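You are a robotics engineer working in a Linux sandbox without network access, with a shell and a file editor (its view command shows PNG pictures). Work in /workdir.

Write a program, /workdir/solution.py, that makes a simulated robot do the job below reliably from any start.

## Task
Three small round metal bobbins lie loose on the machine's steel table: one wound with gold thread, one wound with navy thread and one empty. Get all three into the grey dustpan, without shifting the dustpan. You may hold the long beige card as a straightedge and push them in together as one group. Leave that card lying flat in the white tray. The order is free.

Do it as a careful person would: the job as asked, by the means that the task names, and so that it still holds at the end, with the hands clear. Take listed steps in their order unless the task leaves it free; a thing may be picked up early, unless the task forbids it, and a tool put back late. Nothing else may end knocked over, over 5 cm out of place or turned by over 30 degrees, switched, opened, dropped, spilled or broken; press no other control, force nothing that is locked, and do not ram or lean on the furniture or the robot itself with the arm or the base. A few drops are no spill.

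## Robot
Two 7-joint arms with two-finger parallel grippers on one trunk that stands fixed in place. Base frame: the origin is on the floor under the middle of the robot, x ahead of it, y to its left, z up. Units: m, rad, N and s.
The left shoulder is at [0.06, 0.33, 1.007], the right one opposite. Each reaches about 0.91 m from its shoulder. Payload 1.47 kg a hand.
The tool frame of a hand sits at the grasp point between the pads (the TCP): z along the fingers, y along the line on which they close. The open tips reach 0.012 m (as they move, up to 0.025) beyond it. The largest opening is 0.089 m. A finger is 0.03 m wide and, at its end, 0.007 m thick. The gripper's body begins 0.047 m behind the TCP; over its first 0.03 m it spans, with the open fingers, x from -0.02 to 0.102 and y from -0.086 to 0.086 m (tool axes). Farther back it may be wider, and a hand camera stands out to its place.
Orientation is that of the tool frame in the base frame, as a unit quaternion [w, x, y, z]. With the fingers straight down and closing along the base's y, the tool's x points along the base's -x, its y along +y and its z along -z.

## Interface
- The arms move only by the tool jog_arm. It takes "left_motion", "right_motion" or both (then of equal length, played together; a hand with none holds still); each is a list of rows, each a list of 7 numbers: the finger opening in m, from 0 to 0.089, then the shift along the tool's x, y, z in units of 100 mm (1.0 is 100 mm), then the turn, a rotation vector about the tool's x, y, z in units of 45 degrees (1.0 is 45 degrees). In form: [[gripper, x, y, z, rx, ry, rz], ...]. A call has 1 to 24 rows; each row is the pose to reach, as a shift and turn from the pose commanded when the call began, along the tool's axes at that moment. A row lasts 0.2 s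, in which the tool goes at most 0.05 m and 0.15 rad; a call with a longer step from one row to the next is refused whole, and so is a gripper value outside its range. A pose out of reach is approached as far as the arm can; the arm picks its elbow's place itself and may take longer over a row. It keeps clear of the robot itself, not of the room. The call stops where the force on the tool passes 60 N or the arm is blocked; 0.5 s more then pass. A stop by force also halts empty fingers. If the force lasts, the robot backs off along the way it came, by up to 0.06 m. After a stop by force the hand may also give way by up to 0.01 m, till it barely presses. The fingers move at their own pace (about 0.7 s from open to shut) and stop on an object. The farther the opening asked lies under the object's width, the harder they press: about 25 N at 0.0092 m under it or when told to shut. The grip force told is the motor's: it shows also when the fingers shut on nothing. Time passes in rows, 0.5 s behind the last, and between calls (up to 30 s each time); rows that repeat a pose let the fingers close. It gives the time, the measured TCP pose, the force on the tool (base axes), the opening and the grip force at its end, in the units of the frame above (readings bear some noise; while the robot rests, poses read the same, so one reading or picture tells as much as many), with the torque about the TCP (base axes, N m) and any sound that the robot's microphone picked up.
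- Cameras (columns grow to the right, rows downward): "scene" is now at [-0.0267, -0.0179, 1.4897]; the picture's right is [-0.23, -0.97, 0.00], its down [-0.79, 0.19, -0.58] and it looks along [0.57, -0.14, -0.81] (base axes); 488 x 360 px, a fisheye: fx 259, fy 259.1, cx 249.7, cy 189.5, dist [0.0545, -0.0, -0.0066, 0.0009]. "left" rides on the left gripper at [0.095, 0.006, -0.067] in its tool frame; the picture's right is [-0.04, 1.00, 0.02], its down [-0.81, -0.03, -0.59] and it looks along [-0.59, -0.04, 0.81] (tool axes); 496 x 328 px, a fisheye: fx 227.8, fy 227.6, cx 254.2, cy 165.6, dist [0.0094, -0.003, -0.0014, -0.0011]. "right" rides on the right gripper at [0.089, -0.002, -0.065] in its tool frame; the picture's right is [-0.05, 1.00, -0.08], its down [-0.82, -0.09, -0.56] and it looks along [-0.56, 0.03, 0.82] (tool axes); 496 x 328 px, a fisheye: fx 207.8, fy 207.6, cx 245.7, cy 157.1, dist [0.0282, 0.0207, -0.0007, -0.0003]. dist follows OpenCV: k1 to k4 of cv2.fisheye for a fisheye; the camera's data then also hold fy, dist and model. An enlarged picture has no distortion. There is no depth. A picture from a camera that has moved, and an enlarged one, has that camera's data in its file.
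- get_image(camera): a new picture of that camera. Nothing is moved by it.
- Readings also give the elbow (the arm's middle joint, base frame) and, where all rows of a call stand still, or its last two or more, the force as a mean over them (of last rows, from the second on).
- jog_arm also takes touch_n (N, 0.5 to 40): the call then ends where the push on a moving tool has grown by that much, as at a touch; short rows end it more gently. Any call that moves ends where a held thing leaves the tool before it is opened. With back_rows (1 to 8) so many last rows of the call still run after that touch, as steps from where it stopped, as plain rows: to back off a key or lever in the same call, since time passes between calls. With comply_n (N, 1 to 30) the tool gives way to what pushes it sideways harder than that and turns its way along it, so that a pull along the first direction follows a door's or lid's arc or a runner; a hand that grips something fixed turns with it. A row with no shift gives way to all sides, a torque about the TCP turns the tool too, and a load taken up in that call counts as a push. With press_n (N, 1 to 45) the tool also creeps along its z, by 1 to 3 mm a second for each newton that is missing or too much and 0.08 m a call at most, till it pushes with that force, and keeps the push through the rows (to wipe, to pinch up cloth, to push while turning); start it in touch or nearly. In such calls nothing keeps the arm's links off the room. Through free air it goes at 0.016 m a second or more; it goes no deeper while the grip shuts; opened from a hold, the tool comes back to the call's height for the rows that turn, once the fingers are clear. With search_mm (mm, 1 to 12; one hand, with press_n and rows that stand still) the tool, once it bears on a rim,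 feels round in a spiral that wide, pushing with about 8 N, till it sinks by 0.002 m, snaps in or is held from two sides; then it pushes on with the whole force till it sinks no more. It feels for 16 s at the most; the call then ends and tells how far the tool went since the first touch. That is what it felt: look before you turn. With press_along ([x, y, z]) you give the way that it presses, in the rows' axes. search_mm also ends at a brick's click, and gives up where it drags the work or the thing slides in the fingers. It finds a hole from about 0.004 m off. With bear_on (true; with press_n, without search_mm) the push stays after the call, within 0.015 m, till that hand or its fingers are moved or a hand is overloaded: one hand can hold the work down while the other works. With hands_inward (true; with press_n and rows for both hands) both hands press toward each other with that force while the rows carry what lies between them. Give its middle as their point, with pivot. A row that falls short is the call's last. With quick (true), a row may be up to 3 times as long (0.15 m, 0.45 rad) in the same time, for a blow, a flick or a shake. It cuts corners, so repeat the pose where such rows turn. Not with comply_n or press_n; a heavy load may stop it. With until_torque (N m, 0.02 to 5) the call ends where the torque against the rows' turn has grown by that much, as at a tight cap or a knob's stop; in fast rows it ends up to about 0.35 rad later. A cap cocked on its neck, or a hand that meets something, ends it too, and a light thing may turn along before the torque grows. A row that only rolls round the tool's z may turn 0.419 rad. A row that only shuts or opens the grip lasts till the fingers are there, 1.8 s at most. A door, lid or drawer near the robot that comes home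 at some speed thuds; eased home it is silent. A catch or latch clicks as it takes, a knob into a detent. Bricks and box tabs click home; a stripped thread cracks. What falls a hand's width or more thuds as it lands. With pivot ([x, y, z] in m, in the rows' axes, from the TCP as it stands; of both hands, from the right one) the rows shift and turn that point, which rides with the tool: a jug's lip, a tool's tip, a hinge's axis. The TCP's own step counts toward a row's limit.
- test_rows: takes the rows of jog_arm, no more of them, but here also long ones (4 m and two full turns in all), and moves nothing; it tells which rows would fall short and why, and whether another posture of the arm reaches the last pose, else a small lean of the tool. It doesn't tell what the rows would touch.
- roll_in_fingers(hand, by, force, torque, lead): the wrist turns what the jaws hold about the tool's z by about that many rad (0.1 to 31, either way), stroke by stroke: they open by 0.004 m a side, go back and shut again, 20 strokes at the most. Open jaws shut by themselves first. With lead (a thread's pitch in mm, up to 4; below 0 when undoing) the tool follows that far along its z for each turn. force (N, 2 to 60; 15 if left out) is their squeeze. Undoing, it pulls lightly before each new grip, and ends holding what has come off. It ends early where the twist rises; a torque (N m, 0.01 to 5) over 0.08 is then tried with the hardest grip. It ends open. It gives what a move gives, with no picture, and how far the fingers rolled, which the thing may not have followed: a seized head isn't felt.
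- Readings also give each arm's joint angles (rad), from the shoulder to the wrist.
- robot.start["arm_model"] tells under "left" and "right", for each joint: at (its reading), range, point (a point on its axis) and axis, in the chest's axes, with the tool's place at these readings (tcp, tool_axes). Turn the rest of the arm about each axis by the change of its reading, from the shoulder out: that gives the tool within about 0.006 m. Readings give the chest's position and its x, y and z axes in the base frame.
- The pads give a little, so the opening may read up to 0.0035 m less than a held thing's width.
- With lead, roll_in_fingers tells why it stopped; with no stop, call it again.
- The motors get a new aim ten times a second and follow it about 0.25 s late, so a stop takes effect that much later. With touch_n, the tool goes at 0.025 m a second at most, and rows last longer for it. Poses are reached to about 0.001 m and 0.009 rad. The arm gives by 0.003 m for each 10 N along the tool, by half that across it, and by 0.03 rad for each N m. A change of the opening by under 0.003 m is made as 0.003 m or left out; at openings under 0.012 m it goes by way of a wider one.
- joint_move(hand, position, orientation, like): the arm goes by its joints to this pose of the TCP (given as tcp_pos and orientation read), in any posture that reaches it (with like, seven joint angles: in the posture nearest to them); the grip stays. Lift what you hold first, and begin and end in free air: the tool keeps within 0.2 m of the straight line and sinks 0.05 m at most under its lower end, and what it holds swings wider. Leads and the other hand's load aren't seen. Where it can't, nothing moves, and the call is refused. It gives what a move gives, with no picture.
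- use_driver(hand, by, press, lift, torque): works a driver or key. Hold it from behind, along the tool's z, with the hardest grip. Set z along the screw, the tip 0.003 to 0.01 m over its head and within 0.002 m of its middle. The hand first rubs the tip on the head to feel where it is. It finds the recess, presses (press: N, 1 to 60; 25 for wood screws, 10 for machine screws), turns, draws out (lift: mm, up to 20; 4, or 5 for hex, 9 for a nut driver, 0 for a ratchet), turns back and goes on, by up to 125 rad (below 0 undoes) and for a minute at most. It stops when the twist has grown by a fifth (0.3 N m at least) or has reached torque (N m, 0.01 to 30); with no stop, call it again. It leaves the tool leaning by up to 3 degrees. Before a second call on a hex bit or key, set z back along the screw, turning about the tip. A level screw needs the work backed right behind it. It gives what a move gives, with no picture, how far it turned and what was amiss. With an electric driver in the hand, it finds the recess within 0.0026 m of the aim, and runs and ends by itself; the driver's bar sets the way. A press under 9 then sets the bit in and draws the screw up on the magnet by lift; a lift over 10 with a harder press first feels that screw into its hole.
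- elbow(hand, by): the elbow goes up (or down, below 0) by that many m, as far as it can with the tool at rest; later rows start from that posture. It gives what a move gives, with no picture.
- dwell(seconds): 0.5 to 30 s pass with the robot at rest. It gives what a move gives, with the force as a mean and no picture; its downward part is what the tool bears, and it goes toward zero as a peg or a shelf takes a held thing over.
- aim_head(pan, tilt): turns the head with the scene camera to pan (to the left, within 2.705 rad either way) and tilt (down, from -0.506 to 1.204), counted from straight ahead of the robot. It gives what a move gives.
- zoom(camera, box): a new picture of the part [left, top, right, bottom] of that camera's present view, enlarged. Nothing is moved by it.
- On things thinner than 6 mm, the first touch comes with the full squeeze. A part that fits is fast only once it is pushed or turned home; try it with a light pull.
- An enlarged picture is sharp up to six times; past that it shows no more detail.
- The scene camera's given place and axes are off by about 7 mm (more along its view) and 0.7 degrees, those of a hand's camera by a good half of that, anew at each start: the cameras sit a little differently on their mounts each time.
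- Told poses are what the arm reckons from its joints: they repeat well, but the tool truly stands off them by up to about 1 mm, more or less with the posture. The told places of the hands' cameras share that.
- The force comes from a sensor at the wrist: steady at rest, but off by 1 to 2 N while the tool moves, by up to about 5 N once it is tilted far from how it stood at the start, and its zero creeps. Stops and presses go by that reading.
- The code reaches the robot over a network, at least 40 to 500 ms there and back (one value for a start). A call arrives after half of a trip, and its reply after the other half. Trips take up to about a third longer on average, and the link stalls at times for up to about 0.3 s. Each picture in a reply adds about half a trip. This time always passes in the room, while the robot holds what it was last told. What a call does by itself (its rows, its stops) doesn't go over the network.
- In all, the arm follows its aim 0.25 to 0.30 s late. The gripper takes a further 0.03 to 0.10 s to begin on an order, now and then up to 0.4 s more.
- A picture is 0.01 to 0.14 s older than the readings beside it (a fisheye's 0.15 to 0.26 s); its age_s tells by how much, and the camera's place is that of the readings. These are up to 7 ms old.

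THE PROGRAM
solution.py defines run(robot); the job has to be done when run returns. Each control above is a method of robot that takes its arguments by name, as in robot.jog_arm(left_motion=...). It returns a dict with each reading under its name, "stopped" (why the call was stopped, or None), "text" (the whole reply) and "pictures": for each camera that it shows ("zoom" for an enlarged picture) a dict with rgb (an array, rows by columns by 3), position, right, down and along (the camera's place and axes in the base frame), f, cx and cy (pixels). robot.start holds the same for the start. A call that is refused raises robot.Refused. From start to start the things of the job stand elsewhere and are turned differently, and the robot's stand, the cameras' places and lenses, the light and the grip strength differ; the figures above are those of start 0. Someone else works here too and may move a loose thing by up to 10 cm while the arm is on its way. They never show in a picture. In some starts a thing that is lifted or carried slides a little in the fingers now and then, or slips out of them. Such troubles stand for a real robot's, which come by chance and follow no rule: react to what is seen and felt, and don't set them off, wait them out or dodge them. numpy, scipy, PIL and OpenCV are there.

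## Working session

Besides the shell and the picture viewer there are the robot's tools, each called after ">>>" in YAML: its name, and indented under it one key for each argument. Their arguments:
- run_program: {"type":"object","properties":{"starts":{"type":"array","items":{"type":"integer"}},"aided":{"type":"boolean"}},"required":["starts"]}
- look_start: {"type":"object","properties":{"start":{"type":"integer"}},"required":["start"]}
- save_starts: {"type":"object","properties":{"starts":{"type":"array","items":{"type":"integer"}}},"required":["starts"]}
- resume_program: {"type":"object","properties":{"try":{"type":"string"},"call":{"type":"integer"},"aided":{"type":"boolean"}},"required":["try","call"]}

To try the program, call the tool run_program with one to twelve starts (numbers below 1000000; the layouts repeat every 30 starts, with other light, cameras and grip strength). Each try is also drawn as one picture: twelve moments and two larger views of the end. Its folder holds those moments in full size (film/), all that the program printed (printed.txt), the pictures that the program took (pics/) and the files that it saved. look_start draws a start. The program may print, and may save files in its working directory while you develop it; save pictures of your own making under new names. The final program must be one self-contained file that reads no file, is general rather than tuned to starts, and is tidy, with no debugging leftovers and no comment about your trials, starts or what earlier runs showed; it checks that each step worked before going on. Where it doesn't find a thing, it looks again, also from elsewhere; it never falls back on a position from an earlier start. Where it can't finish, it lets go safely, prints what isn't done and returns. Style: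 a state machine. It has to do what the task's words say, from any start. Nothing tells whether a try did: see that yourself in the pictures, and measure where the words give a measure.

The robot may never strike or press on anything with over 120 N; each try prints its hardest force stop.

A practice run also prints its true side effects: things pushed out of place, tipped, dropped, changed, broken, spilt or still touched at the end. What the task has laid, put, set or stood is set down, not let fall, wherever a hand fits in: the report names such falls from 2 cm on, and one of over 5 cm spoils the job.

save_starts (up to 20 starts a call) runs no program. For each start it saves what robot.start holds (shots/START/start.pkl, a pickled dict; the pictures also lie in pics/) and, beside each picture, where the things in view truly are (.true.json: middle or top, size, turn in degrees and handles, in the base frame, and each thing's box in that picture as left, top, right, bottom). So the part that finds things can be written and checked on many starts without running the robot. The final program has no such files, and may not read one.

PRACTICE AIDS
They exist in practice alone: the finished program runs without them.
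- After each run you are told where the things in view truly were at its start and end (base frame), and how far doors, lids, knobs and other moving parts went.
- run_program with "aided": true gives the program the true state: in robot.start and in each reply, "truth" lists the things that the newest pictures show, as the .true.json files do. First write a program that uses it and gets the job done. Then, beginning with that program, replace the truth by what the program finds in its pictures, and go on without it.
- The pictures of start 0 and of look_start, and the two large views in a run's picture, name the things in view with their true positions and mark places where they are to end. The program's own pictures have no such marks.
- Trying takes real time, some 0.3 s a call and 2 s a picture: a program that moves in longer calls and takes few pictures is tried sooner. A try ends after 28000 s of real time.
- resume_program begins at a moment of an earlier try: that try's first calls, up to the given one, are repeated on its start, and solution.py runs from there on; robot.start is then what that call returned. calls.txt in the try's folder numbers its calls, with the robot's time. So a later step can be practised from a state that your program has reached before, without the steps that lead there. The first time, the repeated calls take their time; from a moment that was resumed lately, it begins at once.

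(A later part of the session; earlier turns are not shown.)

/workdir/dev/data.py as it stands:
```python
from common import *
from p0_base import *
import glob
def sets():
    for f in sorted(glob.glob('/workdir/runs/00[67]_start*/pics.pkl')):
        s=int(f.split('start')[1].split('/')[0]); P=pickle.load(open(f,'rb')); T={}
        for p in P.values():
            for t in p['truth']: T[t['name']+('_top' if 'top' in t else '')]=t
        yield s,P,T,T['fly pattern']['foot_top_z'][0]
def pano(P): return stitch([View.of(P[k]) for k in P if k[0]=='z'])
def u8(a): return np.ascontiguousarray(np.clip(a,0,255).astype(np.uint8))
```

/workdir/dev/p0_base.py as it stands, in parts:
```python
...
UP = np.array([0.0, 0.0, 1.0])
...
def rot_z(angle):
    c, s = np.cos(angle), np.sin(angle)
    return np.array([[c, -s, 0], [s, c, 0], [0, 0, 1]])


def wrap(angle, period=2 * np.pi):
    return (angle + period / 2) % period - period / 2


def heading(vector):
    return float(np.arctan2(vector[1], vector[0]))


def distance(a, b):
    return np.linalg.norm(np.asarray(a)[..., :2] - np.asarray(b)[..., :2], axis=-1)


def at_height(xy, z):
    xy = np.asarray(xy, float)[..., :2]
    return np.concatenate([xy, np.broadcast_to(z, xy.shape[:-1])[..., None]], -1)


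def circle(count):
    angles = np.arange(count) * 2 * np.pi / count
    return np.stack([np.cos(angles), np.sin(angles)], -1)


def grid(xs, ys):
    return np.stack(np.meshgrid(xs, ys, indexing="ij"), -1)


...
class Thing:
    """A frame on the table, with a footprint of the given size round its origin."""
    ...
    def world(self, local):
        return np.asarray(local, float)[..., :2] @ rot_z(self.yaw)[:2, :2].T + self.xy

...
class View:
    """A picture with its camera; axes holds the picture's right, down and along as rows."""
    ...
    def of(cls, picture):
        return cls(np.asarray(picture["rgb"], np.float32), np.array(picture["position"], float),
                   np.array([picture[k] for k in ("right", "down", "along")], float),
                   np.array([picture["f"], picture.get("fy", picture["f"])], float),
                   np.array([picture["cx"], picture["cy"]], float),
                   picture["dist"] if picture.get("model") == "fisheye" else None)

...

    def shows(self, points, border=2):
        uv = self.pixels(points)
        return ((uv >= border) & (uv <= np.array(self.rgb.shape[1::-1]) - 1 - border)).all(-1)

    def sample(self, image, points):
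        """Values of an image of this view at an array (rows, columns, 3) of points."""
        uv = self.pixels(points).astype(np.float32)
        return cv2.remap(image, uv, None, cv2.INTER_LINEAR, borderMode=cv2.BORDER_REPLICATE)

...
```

View /workdir/dev/a.png

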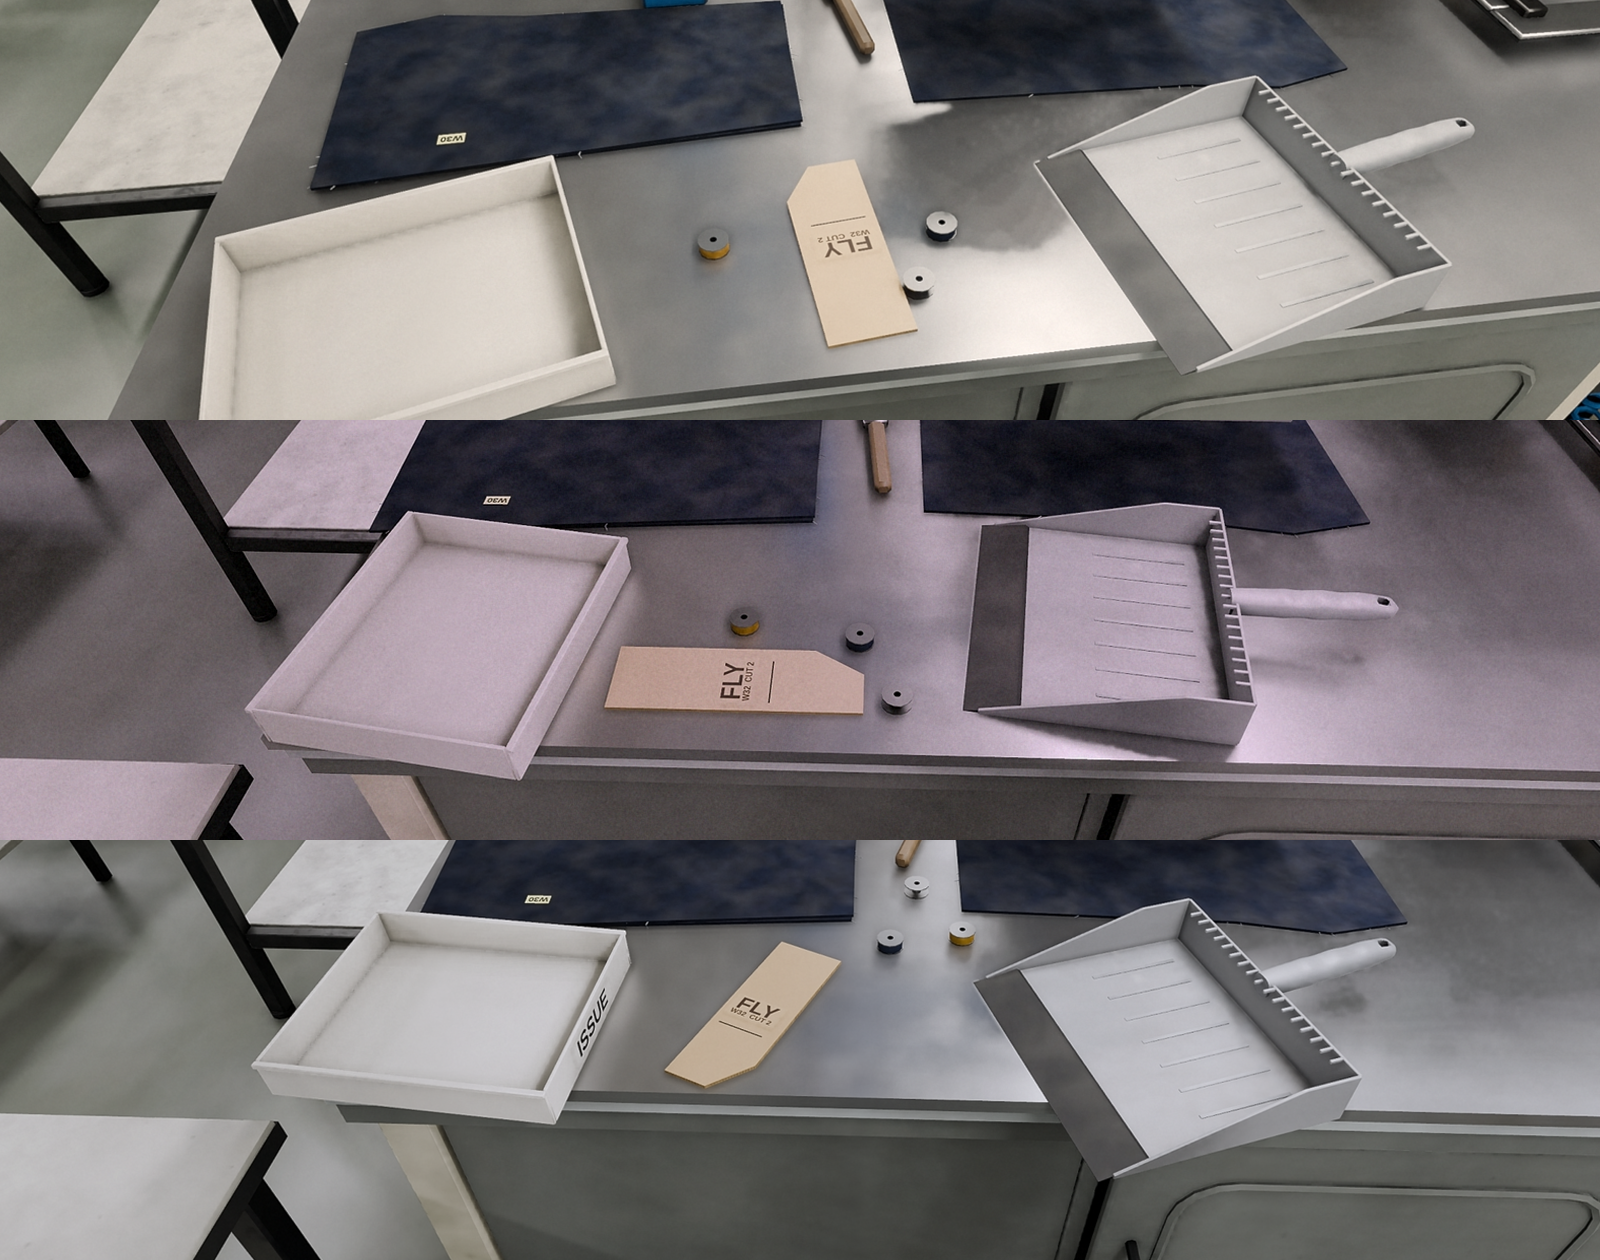

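View /workdir/dev/b.png

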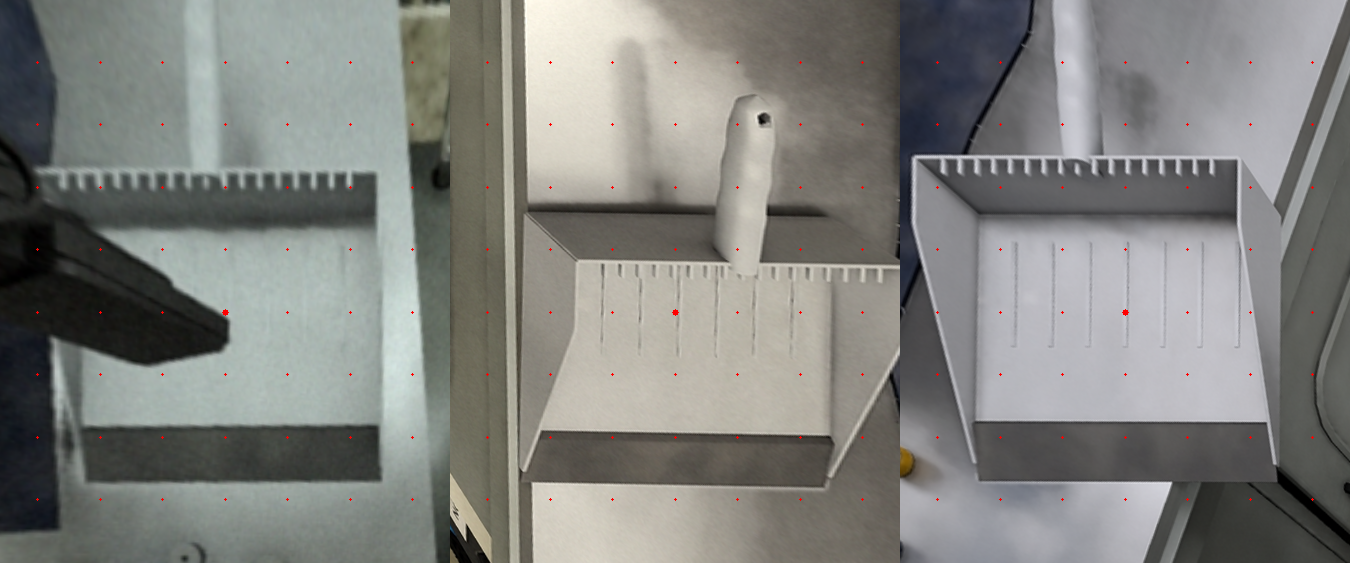

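```bash
cd /workdir/dev; python3 - <<'E'
s=open('p0_base.py').read()
s=s.replace('''    def shows(self''','''    def points(self, uv, z):
        """Where the rays through pixels of an undistorted picture meet the level z."""
        rays = at_height((np.asarray(uv, float) - self.centre) / self.focal, 1.0) @ self.axes
        return self.position + rays * (z - self.position[2]) / np.minimum(rays[..., 2:], -1e-3)

    def shows(self''')
open('p0_base.py','w').write(s)
E
cat > p1_vision.py <<'E'
from p0_base import *
#CUT

# ---------------------------------------------------------------- finding things

BOBBIN_RADIUS, BOBBIN_HEIGHT = 0.0127, 0.011
CARD_THICKNESS = 0.003
TRAY_SIZE, TRAY_HEIGHT, TRAY_FLOOR, TRAY_WALL = np.array([0.211, 0.249]), 0.038, 0.0035, 0.0058
PAN_SIZE, PAN_HEIGHT, PAN_FLOOR = (0.216, 0.245), 0.05, 0.005
PAN_BED = Thing(np.array([-0.026, 0.0]), 0.0, (0.143, 0.202))
PAN_HANDLE, PAN_HANDLE_HEIGHT = Thing(np.array([-0.168, 0.0]), 0.0, (0.135, 0.03)), 0.064


class Wireframe:
    """Points on a thing's edges, each with the direction in which the picture should get darker."""

    def __init__(self, edges):
        """edges: (start, end, signed); darker to the right of start -> end, or either way if not signed."""
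        share = np.linspace(0.04, 0.96, 16)[:, None]
        self.edges = [(np.array(a, float), np.array(b, float), signed) for a, b, signed in edges]
        self.points = np.vstack([a + share * (b - a) for a, b, _ in self.edges])
        normals = np.repeat([np.cross(b - a, UP) for a, b, _ in self.edges], len(share), 0)
        self.normals = normals / np.linalg.norm(normals, axis=1, keepdims=True)
        self.signed = np.repeat([signed for _, _, signed in self.edges], len(share))

    def match(self, view, image, table, poses, reach):
        """How well, up to 1, the image shows the edges for each pose (x, y, yaw, x scale, y scale)."""
        x, y, yaw, sx, sy = np.atleast_2d(poses).T[..., None]
        sides = []
        for offset in (-reach * self.normals, reach * self.normals):
            a, b = sx * self.points[:, 0] + offset[:, 0], sy * self.points[:, 1] + offset[:, 1]
            xy = np.stack([x + a * np.cos(yaw) - b * np.sin(yaw), y + a * np.sin(yaw) + b * np.cos(yaw)], -1)
            sides.append(view.sample(image, at_height(xy, table + self.points[:, 2])))
        step = np.where(self.signed, sides[0] - sides[1], np.abs(sides[0] - sides[1]))
        return (step / (np.abs(step) + 0.12)).mean(-1)

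    def guesses(self, view, table, lines, anchors):
        """Poses that lay one of the anchor edges along one of the picture's straight lines."""
        poses = []
        for start, end, _ in (self.edges[k] for k in anchors):
            length = distance(start, end)
            for a, b in view.points(lines, table + start[2])[..., :2]:
                spare = length - distance(a, b)
                if not -0.03 < spare < length - 0.07 or not 0.25 < a[0] < 0.95:
                    continue
                for way in ((b - a) / distance(a, b), (a - b) / distance(a, b)):
                    yaw = heading(way) - heading(end - start)
                    origin = (a + b) / 2 - (rot_z(yaw) @ (start + end) / 2)[:2]
                    slides = np.arange(-abs(spare) / 2 - 0.005, abs(spare) / 2 + 0.006, 0.005)
                    poses += [[*(origin + slide * way), yaw, 1, 1] for slide in slides]
        return np.array(poses[:30000]).reshape(-1, 5)

    def refine(self, view, image, table, pose, scalings=(), reaches=(0.005, 0.0025, 0.0012)):
        """The best pose near the given one, and its match; scalings are the ways its size may change."""
        moves = np.vstack([np.diag([1, 1, 8, 0, 0])[:3], *[[0, 0, 0, *s] for s in scalings]])
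        pose = np.array(pose, float)
        for reach in reaches:
            fit = minimize(lambda k: -self.match(view, image, table, pose + k @ moves * reach, reach)[0],
                           np.zeros(len(moves)), method="Nelder-Mead",
                           options={"initial_simplex": np.eye(len(moves) + 1, len(moves)), "xatol": 0.08,
                                    "fatol": 1e-3, "maxfev": 250})
            pose = pose + fit.x @ moves * reach
        return pose, -fit.fun


def rectangle(size, z, signed=True):
    corners = at_height(np.array([[1, -1], [1, 1], [-1, 1], [-1, -1]]) * np.asarray(size) / 2, z)
    return [(corners[k], corners[(k + 1) % 4], signed) for k in range(4)]


TRAY_FRAME = Wireframe(rectangle(TRAY_SIZE, TRAY_HEIGHT))
PAN_FRAME = Wireframe([
    ((0.066, -0.115, 0.005), (0.066, 0.115, 0.005), True),      # the floor meets the dark lip
    ((0.108, 0.118, 0.0), (0.108, -0.118, 0.0), True),          # the lip meets the table
    ((-0.105, 0.12, 0.048), (-0.105, -0.12, 0.048), False),     # back wall
    ((-0.055, 0.122, 0.048), (0.098, 0.122, 0.007), False),     # side walls
    ((-0.055, -0.122, 0.048), (0.098, -0.122, 0.007), False)])


def straight_lines(view):
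    tone = view.tone(0.8)
    found = cv2.createLineSegmentDetector().detect(np.clip((tone - 3.0) * 95, 0, 255).astype(np.uint8))[0]
    lines = np.zeros((0, 2, 2)) if found is None else found.reshape(-1, 2, 2)
    return lines[distance(lines[:, 0], lines[:, 1]) > 40]


def patch(view, image, thing, xs, ys, z):
    return view.sample(image, at_height(thing.world(grid(np.linspace(*xs, 9), np.linspace(*ys, 9))), z))


def search(view, table, lines, frame, anchors, scalings, merit):
    """The place in the whole view where the frame's match plus merit(thing) is highest, and that sum."""
    tone = view.tone(0.8)
    poses = frame.guesses(view, table, lines, anchors)
    if not len(poses):
        return None, 0.0
    poses = poses[np.argsort(-frame.match(view, tone, table, poses, 0.005))]
    results = []
    while len(poses) and len(results) < 6:
        pose, match = frame.refine(view, tone, table, poses[0], scalings)
        results.append((pose, match + merit(Thing(pose[:2], pose[2]), tone)))
        poses = poses[(distance(poses, poses[0]) > 0.012) | (np.abs(wrap(poses[:, 2] - poses[0, 2], np.pi)) > 0.3)]
    return max(results, key=lambda result: result[1])


def find_pan(view, table, lines):
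    """The dustpan, its x toward the mouth: an even light floor behind an even dark lip."""
    def merit(pan, tone):
        floor = patch(view, tone, pan, (-0.04, 0.055), (-0.08, 0.08), table + PAN_FLOOR)
        lip = patch(view, tone, pan, (0.073, 0.1), (-0.1, 0.1), table + 0.003)
        contrast = np.percentile(floor, 25) - np.percentile(lip, 85)
        return min(contrast, 0.3) - max(contrast - 1.0, 0.0)

    pose, score = search(view, table, lines, PAN_FRAME, [0], (), merit)
    if DEBUG: print('pan', round(score,2), end=' ')
    return Thing(pose[:2], wrap(pose[2]), PAN_SIZE) if score > 0.65 else None


def find_tray(view, table, lines):
    """The tray, its y along its length: a light rim round a light floor."""
    typical = np.median(view.tone()[::8, ::8])

    def merit(tray, tone):
        floor = patch(view, tone, tray, (-0.09, 0.09), (-0.11, 0.11), table + TRAY_HEIGHT)
        return min(np.percentile(floor, 15) - typical, 0.2)

    pose, score = search(view, table, lines, TRAY_FRAME, [0, 1], [(8, 8)], merit)
    if DEBUG: print('tray', round(score,2), end=' ')
    if score < 0.4 or abs(pose[3] - 1) > 0.12:
        return None
    return Thing(pose[:2], wrap(pose[2], np.pi), TRAY_SIZE * pose[3])


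def refit_tray(view, table, tray, scalings=()):
    """The tray as a close view shows it near its known place, or None."""
    tone = view.tone(0.8)
    shifts = grid(*[np.arange(-0.024, 0.025, 0.003)] * 2).reshape(-1, 2)
    poses = np.array([[*(tray.xy + shift), tray.yaw, *(tray.size / TRAY_SIZE)] for shift in shifts])
    start = poses[np.argmax(TRAY_FRAME.match(view, tone, table, poses, 0.004))]
    pose, match = TRAY_FRAME.refine(view, tone, table, start, scalings, (0.004, 0.002, 0.001))
    if DEBUG: print('refit', round(match,2), end=' ')
    return Thing(pose[:2], pose[2], TRAY_SIZE * pose[3]) if match > 0.2 else None


def find_edge(view, table):
    """The table's front edge as a frame on it whose x points inward: the farthest of the long lines there."""
    xs, ys = np.arange(0.28, 0.64, 0.001), np.arange(-0.6, 0.35, 0.008)
    tone, slopes = view.tone(0.7), np.arange(-0.3, 0.3, 0.0025)
    image = view.sample(tone, at_height(grid(np.arange(0.08, 0.84, 0.001), ys), table))
    step = np.roll(image, -2, 0) - np.roll(image, 2, 0)
    step = step / (np.abs(step) + 0.06)
    rows = np.rint((xs[None, :, None] - 0.08 - slopes[:, None, None] * ys) / 0.001).astype(int)
    support = step[rows, np.arange(len(ys))].mean(-1)
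    best = np.argmax((support ** 2).sum(1))
    support = support[best]
    strongest = np.argmax(np.abs(support))
    if DEBUG: print('edge', [(int(k-strongest),round(float(support[k]),2)) for k in range(1,len(xs)-1) if abs(support[k])>0.15 and abs(support[k])==np.abs(support[max(k-4,0):k+5]).max()], end=' ')
    peaks = np.flatnonzero((support == ndimage.maximum_filter1d(support, 9)) & (support > 0.2))
    peaks = peaks[np.abs(peaks - strongest) < 60]
    return Thing(np.array([xs[peaks.max()], 0.0]), float(np.arctan(slopes[best]))) if len(peaks) else None


def find_card(view, z, region):
    """The card lying on the level z within the region, its y along its length, or None."""
    cell = 0.0015
    places = region.world(grid(*[np.arange(-s / 2, s / 2, cell) for s in region.size]))
    points = at_height(places, z + CARD_THICKNESS / 2)
    shown = view.shows(points)
    if not shown.any():
        return None
    logs = np.log(cv2.GaussianBlur(view.rgb, (0, 0), 0.8) + 12)
    colours = np.dstack([logs[..., 0] - logs[..., 1], logs[..., 1] - logs[..., 2], 0.15 * logs.mean(-1)])
    seen = view.sample(colours, points)
    grey = np.median(seen[shown & (seen[..., 2] >= np.percentile(seen[shown][:, 2], 30))], 0)
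    tint = seen - grey
    beige = np.clip(np.minimum(2 * tint[..., 0], tint[..., 1]), 0, 0.25) * shown
    seed = np.unravel_index(np.argmax(cv2.blur(beige, (35, 35))), beige.shape)
    own = np.median(seen[distance(places, places[seed]) < 0.02], 0)
    contrast = np.linalg.norm((own - grey)[:2])
    likeness = 1 - np.minimum(np.linalg.norm(colours - own, axis=-1) / max(contrast, 0.06), 1)
    mask = ndimage.binary_fill_holes(ndimage.binary_closing((view.sample(likeness, points) > 0.5) & shown))
    mask = cv2.morphologyEx(mask.astype(np.uint8), cv2.MORPH_OPEN, cv2.getStructuringElement(cv2.MORPH_ELLIPSE, (17, 17)))
    labels = ndimage.label(mask)[0]
    if not labels[seed]:
        return None
    inside = places[labels == labels[seed]]
    middle, (a, b), degrees = cv2.minAreaRect((inside * 1000).astype(np.float32))
    pose = [*np.array(middle) / 1000, np.radians(degrees + 90 * (a > b)), min(a, b) / 1000, max(a, b) / 1000]
    pose, match = CARD_FRAME.refine(view, 0.15 * likeness, z, pose, [(1, 0), (0, 1)], (0.002, 0.001))
    filled = len(inside) * cell ** 2 / (pose[3] * pose[4])
    if DEBUG: print('card', np.round([contrast,match,filled],2), end=' ')
    if 0.05 < pose[3] < 0.082 and 0.17 < pose[4] < 0.235 and filled > 0.85:
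        return Thing(pose[:2], wrap(pose[2], np.pi), pose[3:])
    return None


CARD_FRAME = Wireframe(rectangle((1, 1), CARD_THICKNESS / 2))


def find_bobbins(view, z, region):
    """Bobbins standing on the level z, the clearest first, as (score, xy): a dark hole in an even disc."""
    cell = 0.001
    places = region.world(grid(*[np.arange(-s / 2, s / 2, cell) for s in region.size]))
    tone, top = view.tone(0.5), z + BOBBIN_HEIGHT
    image = view.sample(tone, at_height(places, top))
    hollow = cv2.GaussianBlur(image, (0, 0), 4) - cv2.GaussianBlur(image, (0, 0), 1.5)
    spots = places[(hollow == cv2.dilate(hollow, np.ones((9, 9)))) & (hollow > 0.06)]
    radii = np.array([0.0006, 0.0014, 0.0052, 0.007, 0.009])
    near = grid(*[np.linspace(-0.004, 0.004, 17)] * 2)
    found = []
    for spot in spots[view.shows(at_height(spots, top), 10)]:
        rings = view.sample(tone, at_height(spot + radii[:, None, None] * circle(16), top))
        hole, disc = rings[:2].mean(), rings[2:]
        score = (np.median(disc) - hole) / (0.025 + disc.std())
        if score > 3:
            weight = np.maximum((np.median(disc) + hole) / 2 - view.sample(tone, at_height(spot + near, top)), 1e-9)
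            found.append((float(score), spot + (weight[..., None] * near).sum((0, 1)) / weight.sum()))
    return sorted(found, key=lambda item: -item[0])
#CUT
DEBUG=False
E
cat > t1.py <<'E'
from data import *
import p1_vision as V, time, sys
from p1_vision import *
V.DEBUG=True
np.set_printoptions(precision=2,suppress=True,linewidth=200)
mm=lambda a: np.round(np.asarray(a)*1000).astype(int)
what=sys.argv[1]
for s,P,T,z in sets():
    v=pano(P); print(s,end=' '); t0=time.time()
    B=np.array([T[k]['centre'][:2] for k in T if 'bobbin' in k])
    reg=Thing(np.array([0.6,-0.05]),0,(0.52,1.1))
    if what=='pt':
        L=straight_lines(v); p=find_pan(v,z,L); t=T['dustpan_top']
        print(p and (mm(p.world(PAN_BED.xy)-t['top'][:2]),round(np.degrees(p.yaw)-t['yaw'])),end=' ')
        p=find_tray(v,z,L); t=T['issue tray']
        f=lambda p:p and f"{mm(p.xy-t['centre'][:2])} {wrap(np.degrees(p.yaw)-t['yaw'],180):.1f} {mm(p.size-t['size'][:2])}"
        print(f(p),end=' ')
        if p: print(f(refit_tray(View.of(P['tray']),z,p,[(8,8)])),end=' ')
    if what=='e':
        e=find_edge(v,z); print(e and (round(e.xy[0],3).item(),round(np.degrees(e.yaw),1).item()),end=' ')
    if what=='c':
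        t=T['fly pattern']; f=lambda p:p and f"{mm(p.xy-t['centre'][:2])} {wrap(np.degrees(p.yaw)-t['yaw'],180):.1f} {mm(p.size-t['size'][:2])}"
        print(f(find_card(v,z,reg)),end=' '); print(f(find_card(View.of(P['card']),z,Thing(np.array(t['centre'][:2]),0,(.3,.3)))),end=' ')
    if what=='b':
        for vv,r in [(v,reg)]+[(View.of(P[f'b{i}']),Thing(np.array(T[n]['centre'][:2]),0,(.16,.16))) for i,n in enumerate(('empty bobbin','full navy bobbin','full gold bobbin'))]:
            F=find_bobbins(vv,z,r)
            if vv is v: print([round(sc,1) for sc,xy in F if distance(B,xy).min()<0.03],'FP',[(round(sc,1),*mm(xy).tolist()) for sc,xy in F if distance(B,xy).min()>=0.03][:2],end=' | ')
            else: print([(round(sc),*mm(xy-r.xy).tolist()) for sc,xy in F if distance(r.xy,xy)<0.02],*[('FP',round(sc,1)) for sc,xy in F if distance(B,xy).min()>=0.02],end=' ')
    print(f'{time.time()-t0:.1f}s')
E
python3 t1.py pt; python3 t1.py e
```

```text
30 pan 0.98 (array([-16,   1]), 1) tray 0.79 [-17  32] -89.7 [-13 -15] refit 0.46 [-12  27] -89.3 [-2 -3] 0.5s
31 pan 0.96 (array([-12, -17]), 0) tray 0.69 [-19 -18] 0.7 [1 2] refit 0.4 [ -6 -26] -0.4 [5 5] 0.5s
32 pan 0.87 (array([ 11, -11]), 0) tray 0.77 [ 1 13] 89.6 [-2 -3] refit 0.54 [-8 23] 89.6 [4 5] 0.5s
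33 pan 0.95 (array([-23,  -4]), -1) tray 0.8 [-26 -30] 89.2 [-5 -5] refit 0.48 [ 0 11] 89.7 [-19 -22] 0.5s
34 pan 0.86 (array([-10,   3]), 0) tray 0.78 [-10   8] -0.2 [5 5] refit 0.53 [-4 -4] -0.3 [4 4] 0.5s
35 pan 0.86 (array([-8,  0]), 1) tray 0.81 [-17 -15] -0.1 [-3 -4] refit 0.53 [-10   3] -0.4 [-16 -19] 0.5s
36 pan 0.74 (array([-3, 20]), 0) tray 0.74 [-8 33] 89.4 [-5 -6] refit 0.51 [-20  21] 89.8 [2 2] 0.4s
37 pan 0.98 (array([10, 10]), 1) tray 0.73 [-10  27] -88.9 [-4 -5] refit 0.5 [ 8 32] -89.7 [-15 -18] 0.4s
38 pan 0.9 (array([-5,  4]), 1) tray 0.79 [-8 -6] 0.2 [-1 -2] refit 0.64 [ 4 -3] -0.0 [4 4] 0.4s
39 pan 0.87 (array([12, -3]), 0) tray 0.78 [-1 28] -89.8 [-4 -4] refit 0.45 [18 18] -89.9 [-5 -5] 0.5s
40 pan 1.01 (array([-3,  7]), 0) tray 0.73 [-19  25] -89.2 [-5 -6] refit 0.5 [-12  20] -89.9 [5 5] 0.4s
41 pan 0.92 (array([ 5, -8]), 0) tray 0.74 [ 9 -9] 0.1 [3 4] refit 0.57 [0 0] -0.0 [0 1] 0.4s
42 pan 0.95 (array([5, 9]), 1) tray 0.85 [-6  7] 0.8 [5 5] refit 0.57 [  7 -11] -0.7 [10 11] 0.4s
43 pan 0.96 (array([-3,  9]), 1) tray 0.82 [-2 10] 0.0 [5 6] refit 0.56 [-4 23] -0.2 [4 4] 0.5s
44 pan 0.9 (array([10,  1]), 0) tray 0.77 [19 12] 0.3 [-13 -15] refit 0.54 [-8  7] -0.2 [-15 -18] 0.4s
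46 pan 0.83 (array([ 3, -4]), -1) tray 0.86 [12 -2] -1.0 [10 11] refit 0.59 [-2 -7] -0.4 [ 9 10] 0.5s
47 pan 0.8 (array([ 1, -7]), 0) tray 0.77 [-21  28] -89.6 [1 1] refit 0.48 [-24  16] 89.9 [7 9] 0.5s
48 pan 0.84 (array([14, -5]), 0) tray 0.81 [13  7] 0.7 [4 5] refit 0.43 [ 1 37] -0.0 [10 12] 0.5s
49 pan 0.88 (array([ 3, -5]), 1) tray 0.84 [ 2 -3] -0.5 [4 4] refit 0.55 [-5 -4] -0.2 [3 4] 0.4s
50 pan 0.84 (array([-6, -8]), 0) tray 0.79 [9 6] -1.2 [-2 -3] refit 0.52 [ 2 13] -0.6 [2 2] 0.5s
51 pan 0.81 (array([17, -7]), 1) tray 0.9 [ 1 -6] 1.7 [5 5] refit 0.53 [  4 -10] 1.0 [7 8] 0.5s
53 pan 0.95 (array([10,  1]), 0) tray 0.87 [10 -7] 0.5 [ 9 11] refit 0.58 [ 0 -8] -0.4 [5 5] 0.4s
54 pan 0.81 (array([ 19, -16]), 0) tray 0.59 [  16 -235] -89.6 [ 8 10] refit 0.29 [   2 -227] 89.6 [11 12] 0.5s
57 pan 0.95 (array([ 1, -4]), 0) tray 0.77 [ 4 -5] -0.7 [4 4] refit 0.55 [2 3] -0.4 [1 0] 0.4s
30 edge [(-41, -0.26), (-12, 0.38), (0, 0.79), (6, -0.71), (15, 0.77), (59, 0.18), (122, -0.22), (227, -0.18)] (0.393, 2.0) 0.1s
31 edge [(-41, -0.28), (-12, 0.47), (0, 0.8), (7, -0.62), (16, 0.6), (87, -0.18), (251, -0.28)] (0.391, 2.0) 0.1s
32 edge [(-48, 0.22), (-43, -0.24), (-13, 0.43), (0, 0.77), (8, -0.44), (17, 0.52), (31, 0.29), (97, -0.15), (219, -0.18)] (0.438, 1.4) 0.1s
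33 edge [(-51, 0.22), (-45, -0.25), (-14, 0.4), (0, 0.89), (7, -0.88), (17, 0.82), (193, 0.15)] (0.423, -7.3) 0.1s
34 edge [(-44, 0.22), (-11, 0.43), (0, 0.76), (7, -0.71), (17, 0.66)] (0.39, -6.8) 0.1s
35 edge [(-47, -0.24), (-14, 0.55), (0, 0.9), (8, -0.82), (19, 0.85), (29, -0.15), (187, -0.15)] (0.448, 7.4) 0.1s
36 edge [(-90, 0.16), (-52, 0.22), (-47, -0.24), (-14, 0.35), (0, 0.82), (8, -0.75), (19, 0.78), (42, 0.21)] (0.486, -4.9) 0.1s
37 edge [(-63, 0.26), (-58, -0.24), (-29, 0.44), (-16, 0.88), (-9, -0.87), (0, 0.89), (21, -0.2), (33, -0.15), (39, 0.18), (84, -0.16)] (0.411, 0.4) 0.1s
38 edge [(-94, 0.15), (-50, -0.27), (-15, 0.54), (0, 0.9), (9, -0.89), (18, 0.87), (49, 0.16), (74, 0.19), (141, -0.19)] (0.465, -4.3) 0.1s
39 edge [(-45, 0.23), (-39, -0.23), (-12, 0.5), (0, 0.9), (6, -0.9), (15, 0.87), (30, 0.19)] (0.397, 0.9) 0.1s
40 edge [(-135, 0.15), (-53, 0.23), (-47, -0.22), (-14, 0.5), (0, 0.9), (8, -0.89), (19, 0.89), (33, -0.29), (41, 0.21), (69, 0.17)] (0.48, -4.9) 0.1s
41 edge [(-62, -0.24), (-30, 0.4), (-16, 0.55), (-9, -0.5), (0, 0.56), (61, -0.19), (130, -0.16)] (0.434, 5.1) 0.1s
42 edge [(-76, 0.22), (-69, -0.27), (-63, 0.19), (-35, 0.62), (-20, 0.91), (-11, -0.89), (0, 0.91), (110, -0.16)] (0.469, 1.4) 0.1s
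43 edge [(-53, 0.21), (-48, -0.26), (-14, 0.57), (-7, -0.26), (0, 0.79), (9, -0.69), (18, 0.53), (80, -0.18), (135, -0.15)] (0.46, 3.1) 0.1s
44 edge [(-96, 0.17), (-50, -0.24), (-15, 0.44), (0, 0.85), (8, -0.73), (19, 0.57)] (0.472, 4.1) 0.1s
46 edge [(-51, 0.27), (-22, 0.55), (-7, 0.9), (0, -0.91), (9, 0.61), (41, -0.21), (94, -0.15)] (0.447, 2.9) 0.1s
47 edge [(-45, 0.23), (-37, 0.24), (-11, 0.46), (0, 0.74), (16, 0.64), (139, -0.15)] (0.397, 4.7) 0.1s
48 edge [(-91, 0.16), (-51, 0.2), (-45, -0.24), (-14, 0.31), (0, 0.51), (9, -0.31), (17, 0.43), (167, -0.18)] (0.444, -5.7) 0.1s
49 edge [(-61, -0.24), (-29, 0.46), (-17, 0.55), (-10, -0.51), (0, 0.62), (73, -0.2), (146, -0.17), (157, -0.17)] (0.427, 6.7) 0.1s
50 edge [(-52, 0.24), (-47, -0.24), (-41, 0.25), (-14, 0.5), (0, 0.83), (7, -0.77), (18, 0.78), (53, -0.2), (60, 0.23), (130, -0.24), (197, 0.16)] (0.447, -4.6) 0.1s
51 edge [(-63, 0.28), (-57, -0.26), (-28, 0.57), (-16, 0.9), (-10, -0.88), (0, 0.91), (26, -0.16), (58, 0.16)] (0.405, 0.9) 0.1s
53 edge [(-53, 0.25), (-48, -0.27), (-15, 0.63), (0, 0.91), (7, -0.89), (17, 0.89)] (0.467, 2.0) 0.1s
54 edge [(-83, 0.18), (-52, 0.22), (-46, -0.25), (-14, 0.42), (0, 0.9), (16, 0.63), (43, -0.19), (54, 0.17)] (0.44, -2.6) 0.1s
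57 edge [(-56, -0.29), (-18, 0.45), (0, 0.65), (10, -0.53), (23, 0.56)] (0.51, -4.9) 0.1s
```

```bash
cd /workdir/dev; python3 t1.py c; python3 t1.py b
```

```text
30 card [0.14 0.3  0.94] [-16   3] -0.2 [1 2] card [0.17 0.36 0.94] [ 1 -1] 0.4 [ 1 -1] 0.2s
31 card [0.13 0.26 0.94] [-19 -14] 1.0 [7 2] card [0.07 0.35 0.94] [-5  6] -0.2 [1 2] 0.2s
32 card [0.17 0.32 0.97] [10 -8] -0.7 [1 2] card [0.14 0.37 0.94] [  0 -10] 0.2 [2 2] 0.2s
33 card [0.16 0.3  0.95] [-13  -4] -0.7 [ 0 -1] card [0.13 0.39 0.95] [1 1] 0.2 [ 4 10] 0.2s
34 card [0.17 0.3  0.94] [-8  6] -0.2 [3 5] card [0.13 0.37 0.94] [0 5] -0.2 [1 1] 0.2s
35 card [0.16 0.3  0.94] [-12  -5] 0.6 [ 0 -1] card [0.13 0.4  0.95] [-3  1] 0.5 [2 3] 0.1s
36 card [0.11 0.32 0.94] [ 2 16] -0.8 [ 0 -3] card [0.18 0.4  0.95] [6 5] -0.5 [3 5] 0.1s
37 card [0.15 0.23 0.92] [7 9] 1.5 [6 1] card [0.12 0.37 0.93] [4 2] -0.0 [3 5] 0.2s
38 card [0.17 0.28 0.95] [-6  2] 0.1 [-1 -3] card [0.22 0.38 0.94] [1 1] 0.0 [1 2] 0.2s
39 card [0.16 0.32 0.94] [ 9 -1] 0.1 [3 5] card [0.14 0.41 0.95] [-3 -6] 0.1 [1 1] 0.2s
40 card [0.12 0.28 0.93] [-2 10] 0.0 [2 4] card [0.11 0.37 0.95] [-3  4] -0.4 [2 5] 0.2s
41 card [0.17 0.29 0.93] [ 6 -5] -0.1 [4 1] card [0.12 0.38 0.94] [1 2] 0.2 [ 0 -2] 0.2s
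42 card [0.18 0.32 0.95] [ 0 10] 1.4 [2 3] card [0.16 0.38 0.95] [-6 -3] 0.3 [1 2] 0.1s
43 card [0.23 0.32 0.91] [-4 11] 0.2 [4 2] card [0.22 0.36 0.94] [1 3] 0.4 [1 0] 0.1s
44 card [0.16 0.34 0.94] [10  3] 0.7 [1 3] card [0.14 0.41 0.95] [-1 -5] 0.7 [2 4] 0.1s
46 card [0.14 0.35 0.94] [12  0] -0.8 [1 5] card [0.11 0.37 0.94] [-2  5] -0.0 [2 7] 0.2s
47 card [0.11 0.37 0.95] [0 3] -0.3 [3 5] card [0.13 0.4  0.95] [3 3] -0.1 [5 8] 0.2s
48 card [0.2  0.36 0.95] [12  3] 0.4 [2 7] card [0.22 0.4  0.95] [-2 -1] -0.2 [4 9] 0.1s
49 card [0.18 0.35 0.95] [ 2 -1] -0.5 [1 2] card [0.16 0.37 0.93] [4 3] -0.3 [2 2] 0.1s
50 card [0.15 0.34 0.95] [-1  0] -0.8 [2 3] card [0.12 0.36 0.95] [-2  2] 0.2 [2 5] 0.2s
51 card [0.17 0.35 0.92] [ 7 -3] 1.2 [5 4] card [0.19 0.4  0.95] [-6  2] -0.2 [ 1 -2] 0.2s
53 card [0.18 0.32 0.99] [15  3] 0.5 [0 0] card [0.15 0.43 0.95] [-1 -1] -0.3 [1 0] 0.2s
54 card [0.18 0.33 0.94] [ 12 -10] 0.2 [2 7] card [0.25 0.38 0.94] [ 0 -2] -0.3 [3 9] 0.2s
57 card [0.16 0.32 0.92] [ 3 -3] -0.2 [4 0] card [0.12 0.41 0.95] [2 1] 0.3 [1 1] 0.2s
30 [35.4, 24.4, 12.3] FP [(7.2, 603, -531), (3.3, 573, -389)] | [(18, 1, 1), (3, -12, 6)] [(27, 2, 0)] [(5, -1, -2)] 0.1s
31 [40.1, 34.8, 30.8] FP [(7.3, 592, -503), (4.3, 858, 2)] | [(42, 3, 0), (3, -11, 0)] [(24, 2, -2), (3, -10, 7)] [(28, 2, -3)] 0.1s
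32 [40.5, 39.7, 36.5] FP [(8.5, 628, -490), (3.0, 350, -532)] | [(37, 5, 4), (4, -9, 6)] [(29, 7, 1)] [(28, 6, -3)] ('FP', 3.1) 0.1s
33 [30.1, 25.5, 17.6] FP [(8.9, 535, -575), (4.7, 349, -242)] | [(27, 5, -7), (3, -8, 1)] [(30, 0, -9)] [(31, -2, -7)] 0.1s
34 [34.5, 34.5, 29.3] FP [(8.3, 589, -92), (4.2, 519, -206)] | [(40, 7, 2)] [(29, 7, 1)] [(32, 3, 5)] ('FP', 3.1) 0.1s
35 [42.0, 33.6, 33.6] FP [(10.9, 697, -413), (5.8, 854, 75)] | [(28, -3, 2)] [(50, -3, 2)] [(27, 1, 4)] 0.1s
36 [24.2, 20.8, 9.2] FP [(3.7, 559, -12), (3.5, 353, -258)] | [(10, 3, 1), (3, -10, 7)] [(32, 2, 0)] [(33, 3, -1)] 0.1s
37 [29.7, 27.3, 24.7] FP [(9.0, 627, -484), (4.6, 840, -35)] | [(40, -4, 1), (3, -17, 5)] [(24, -4, 0)] [(33, -1, 3)] 0.1s
38 [33.9, 28.5, 16.7, 3.5] FP [(5.7, 605, -601), (3.6, 589, -462)] | [(10, 1, -1)] [(22, 1, -2), (4, 10, 10), (3, 9, -15)] ('FP', 3.5) ('FP', 3.0) [(26, -1, -3)] ('FP', 3.5) 0.1s
39 [30.6, 26.7, 25.0] FP [(9.2, 594, -491), (3.2, 490, 67)] | [(26, 6, 8)] [(22, 7, 3), (3, -5, 12)] [(33, 8, 0)] 0.1s
40 [34.7, 28.5, 21.5] FP [(7.4, 592, -579), (3.8, 578, -438)] | [(16, 3, -3)] [(22, 0, -4), (3, -11, 5)] [(28, -1, -4)] 0.1s
41 [37.5, 36.3, 30.3] FP [(7.7, 637, -495), (6.7, 844, 12)] | [(16, 4, -3)] [(27, 3, -5)] [(31, 1, -5)] 0.1s
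42 [45.9, 44.6, 21.1] FP [(6.6, 658, -528), (4.2, 534, 66)] | [(17, -1, 3), (4, -15, 5)] [(30, 1, 2)] [(32, 0, 2)] 0.1s
43 [48.3, 42.0, 40.5] FP [(5.5, 620, -471), (4.3, 596, -332)] | [(17, 4, 1), (4, -10, 4)] [(27, 3, 1)] ('FP', 5.1) [(31, 2, 0)] 0.1s
44 [47.7, 43.6, 26.1] FP [(5.7, 634, -468), (4.8, 520, -2)] | [(27, 6, 0)] [(36, 7, 0)] ('FP', 3.2) [(42, 1, -6)] 0.1s
46 [45.4, 44.3, 42.5] FP [(6.8, 644, -330), (4.6, 360, -507)] | [(20, -4, 2), (3, -16, 8)] [(31, -5, 0)] [(43, -1, 3)] 0.1s
47 [44.0, 43.8, 27.0] FP [(4.4, 346, -495), (3.6, 546, -5)] | [(11, 7, -4), (4, -6, 3)] [(27, 5, -7)] [(31, 3, -8)] ('FP', 3.1) ('FP', 3.0) 0.1s
48 [49.5, 41.6, 40.2] FP [(4.7, 363, -247), (4.1, 354, -241)] | [(19, 7, -1), (4, -5, 6)] ('FP', 3.2) [(23, 6, -4)] [(38, 3, -7)] 0.1s
49 [59.9, 50.8, 48.6] FP [(5.5, 623, -492), (3.7, 449, 34)] | [(34, -1, 3), (3, -15, 4)] [(28, 2, 4)] [(29, 3, 3)] 0.1s
50 [45.8, 37.8, 29.4] FP [(5.9, 582, -514), (5.6, 533, 33)] | [(15, 1, -2), (4, -13, 1)] [(25, -1, -2), (3, -13, 5)] [(34, -1, -2)] 0.1s
51 [51.6, 37.1, 11.1, 3.1] FP [(6.3, 580, -541), (3.9, 569, -395)] | [(21, 3, 0), (4, -11, 2)] [(19, 2, -2)] ('FP', 3.1) [(29, 2, -1)] 0.1s
53 [47.2, 46.4, 38.0] FP [(5.9, 678, -433), (3.6, 379, -199)] | [(16, 5, 2)] [(44, 7, 3)] [(34, 5, 4)] ('FP', 3.3) 0.1s
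54 [52.6, 16.0, 13.3] FP [(3.8, 475, -44), (3.8, 496, -74)] | [(8, 3, -4), (4, -9, 3)] [(22, 1, -5)] [(47, -2, -5)] 0.1s
57 [42.0, 36.1, 31.9] FP [(5.8, 668, -546), (4.0, 574, 45)] | [(25, -1, 2)] [(29, -1, 3)] [(33, 0, 2)] 0.1s
```

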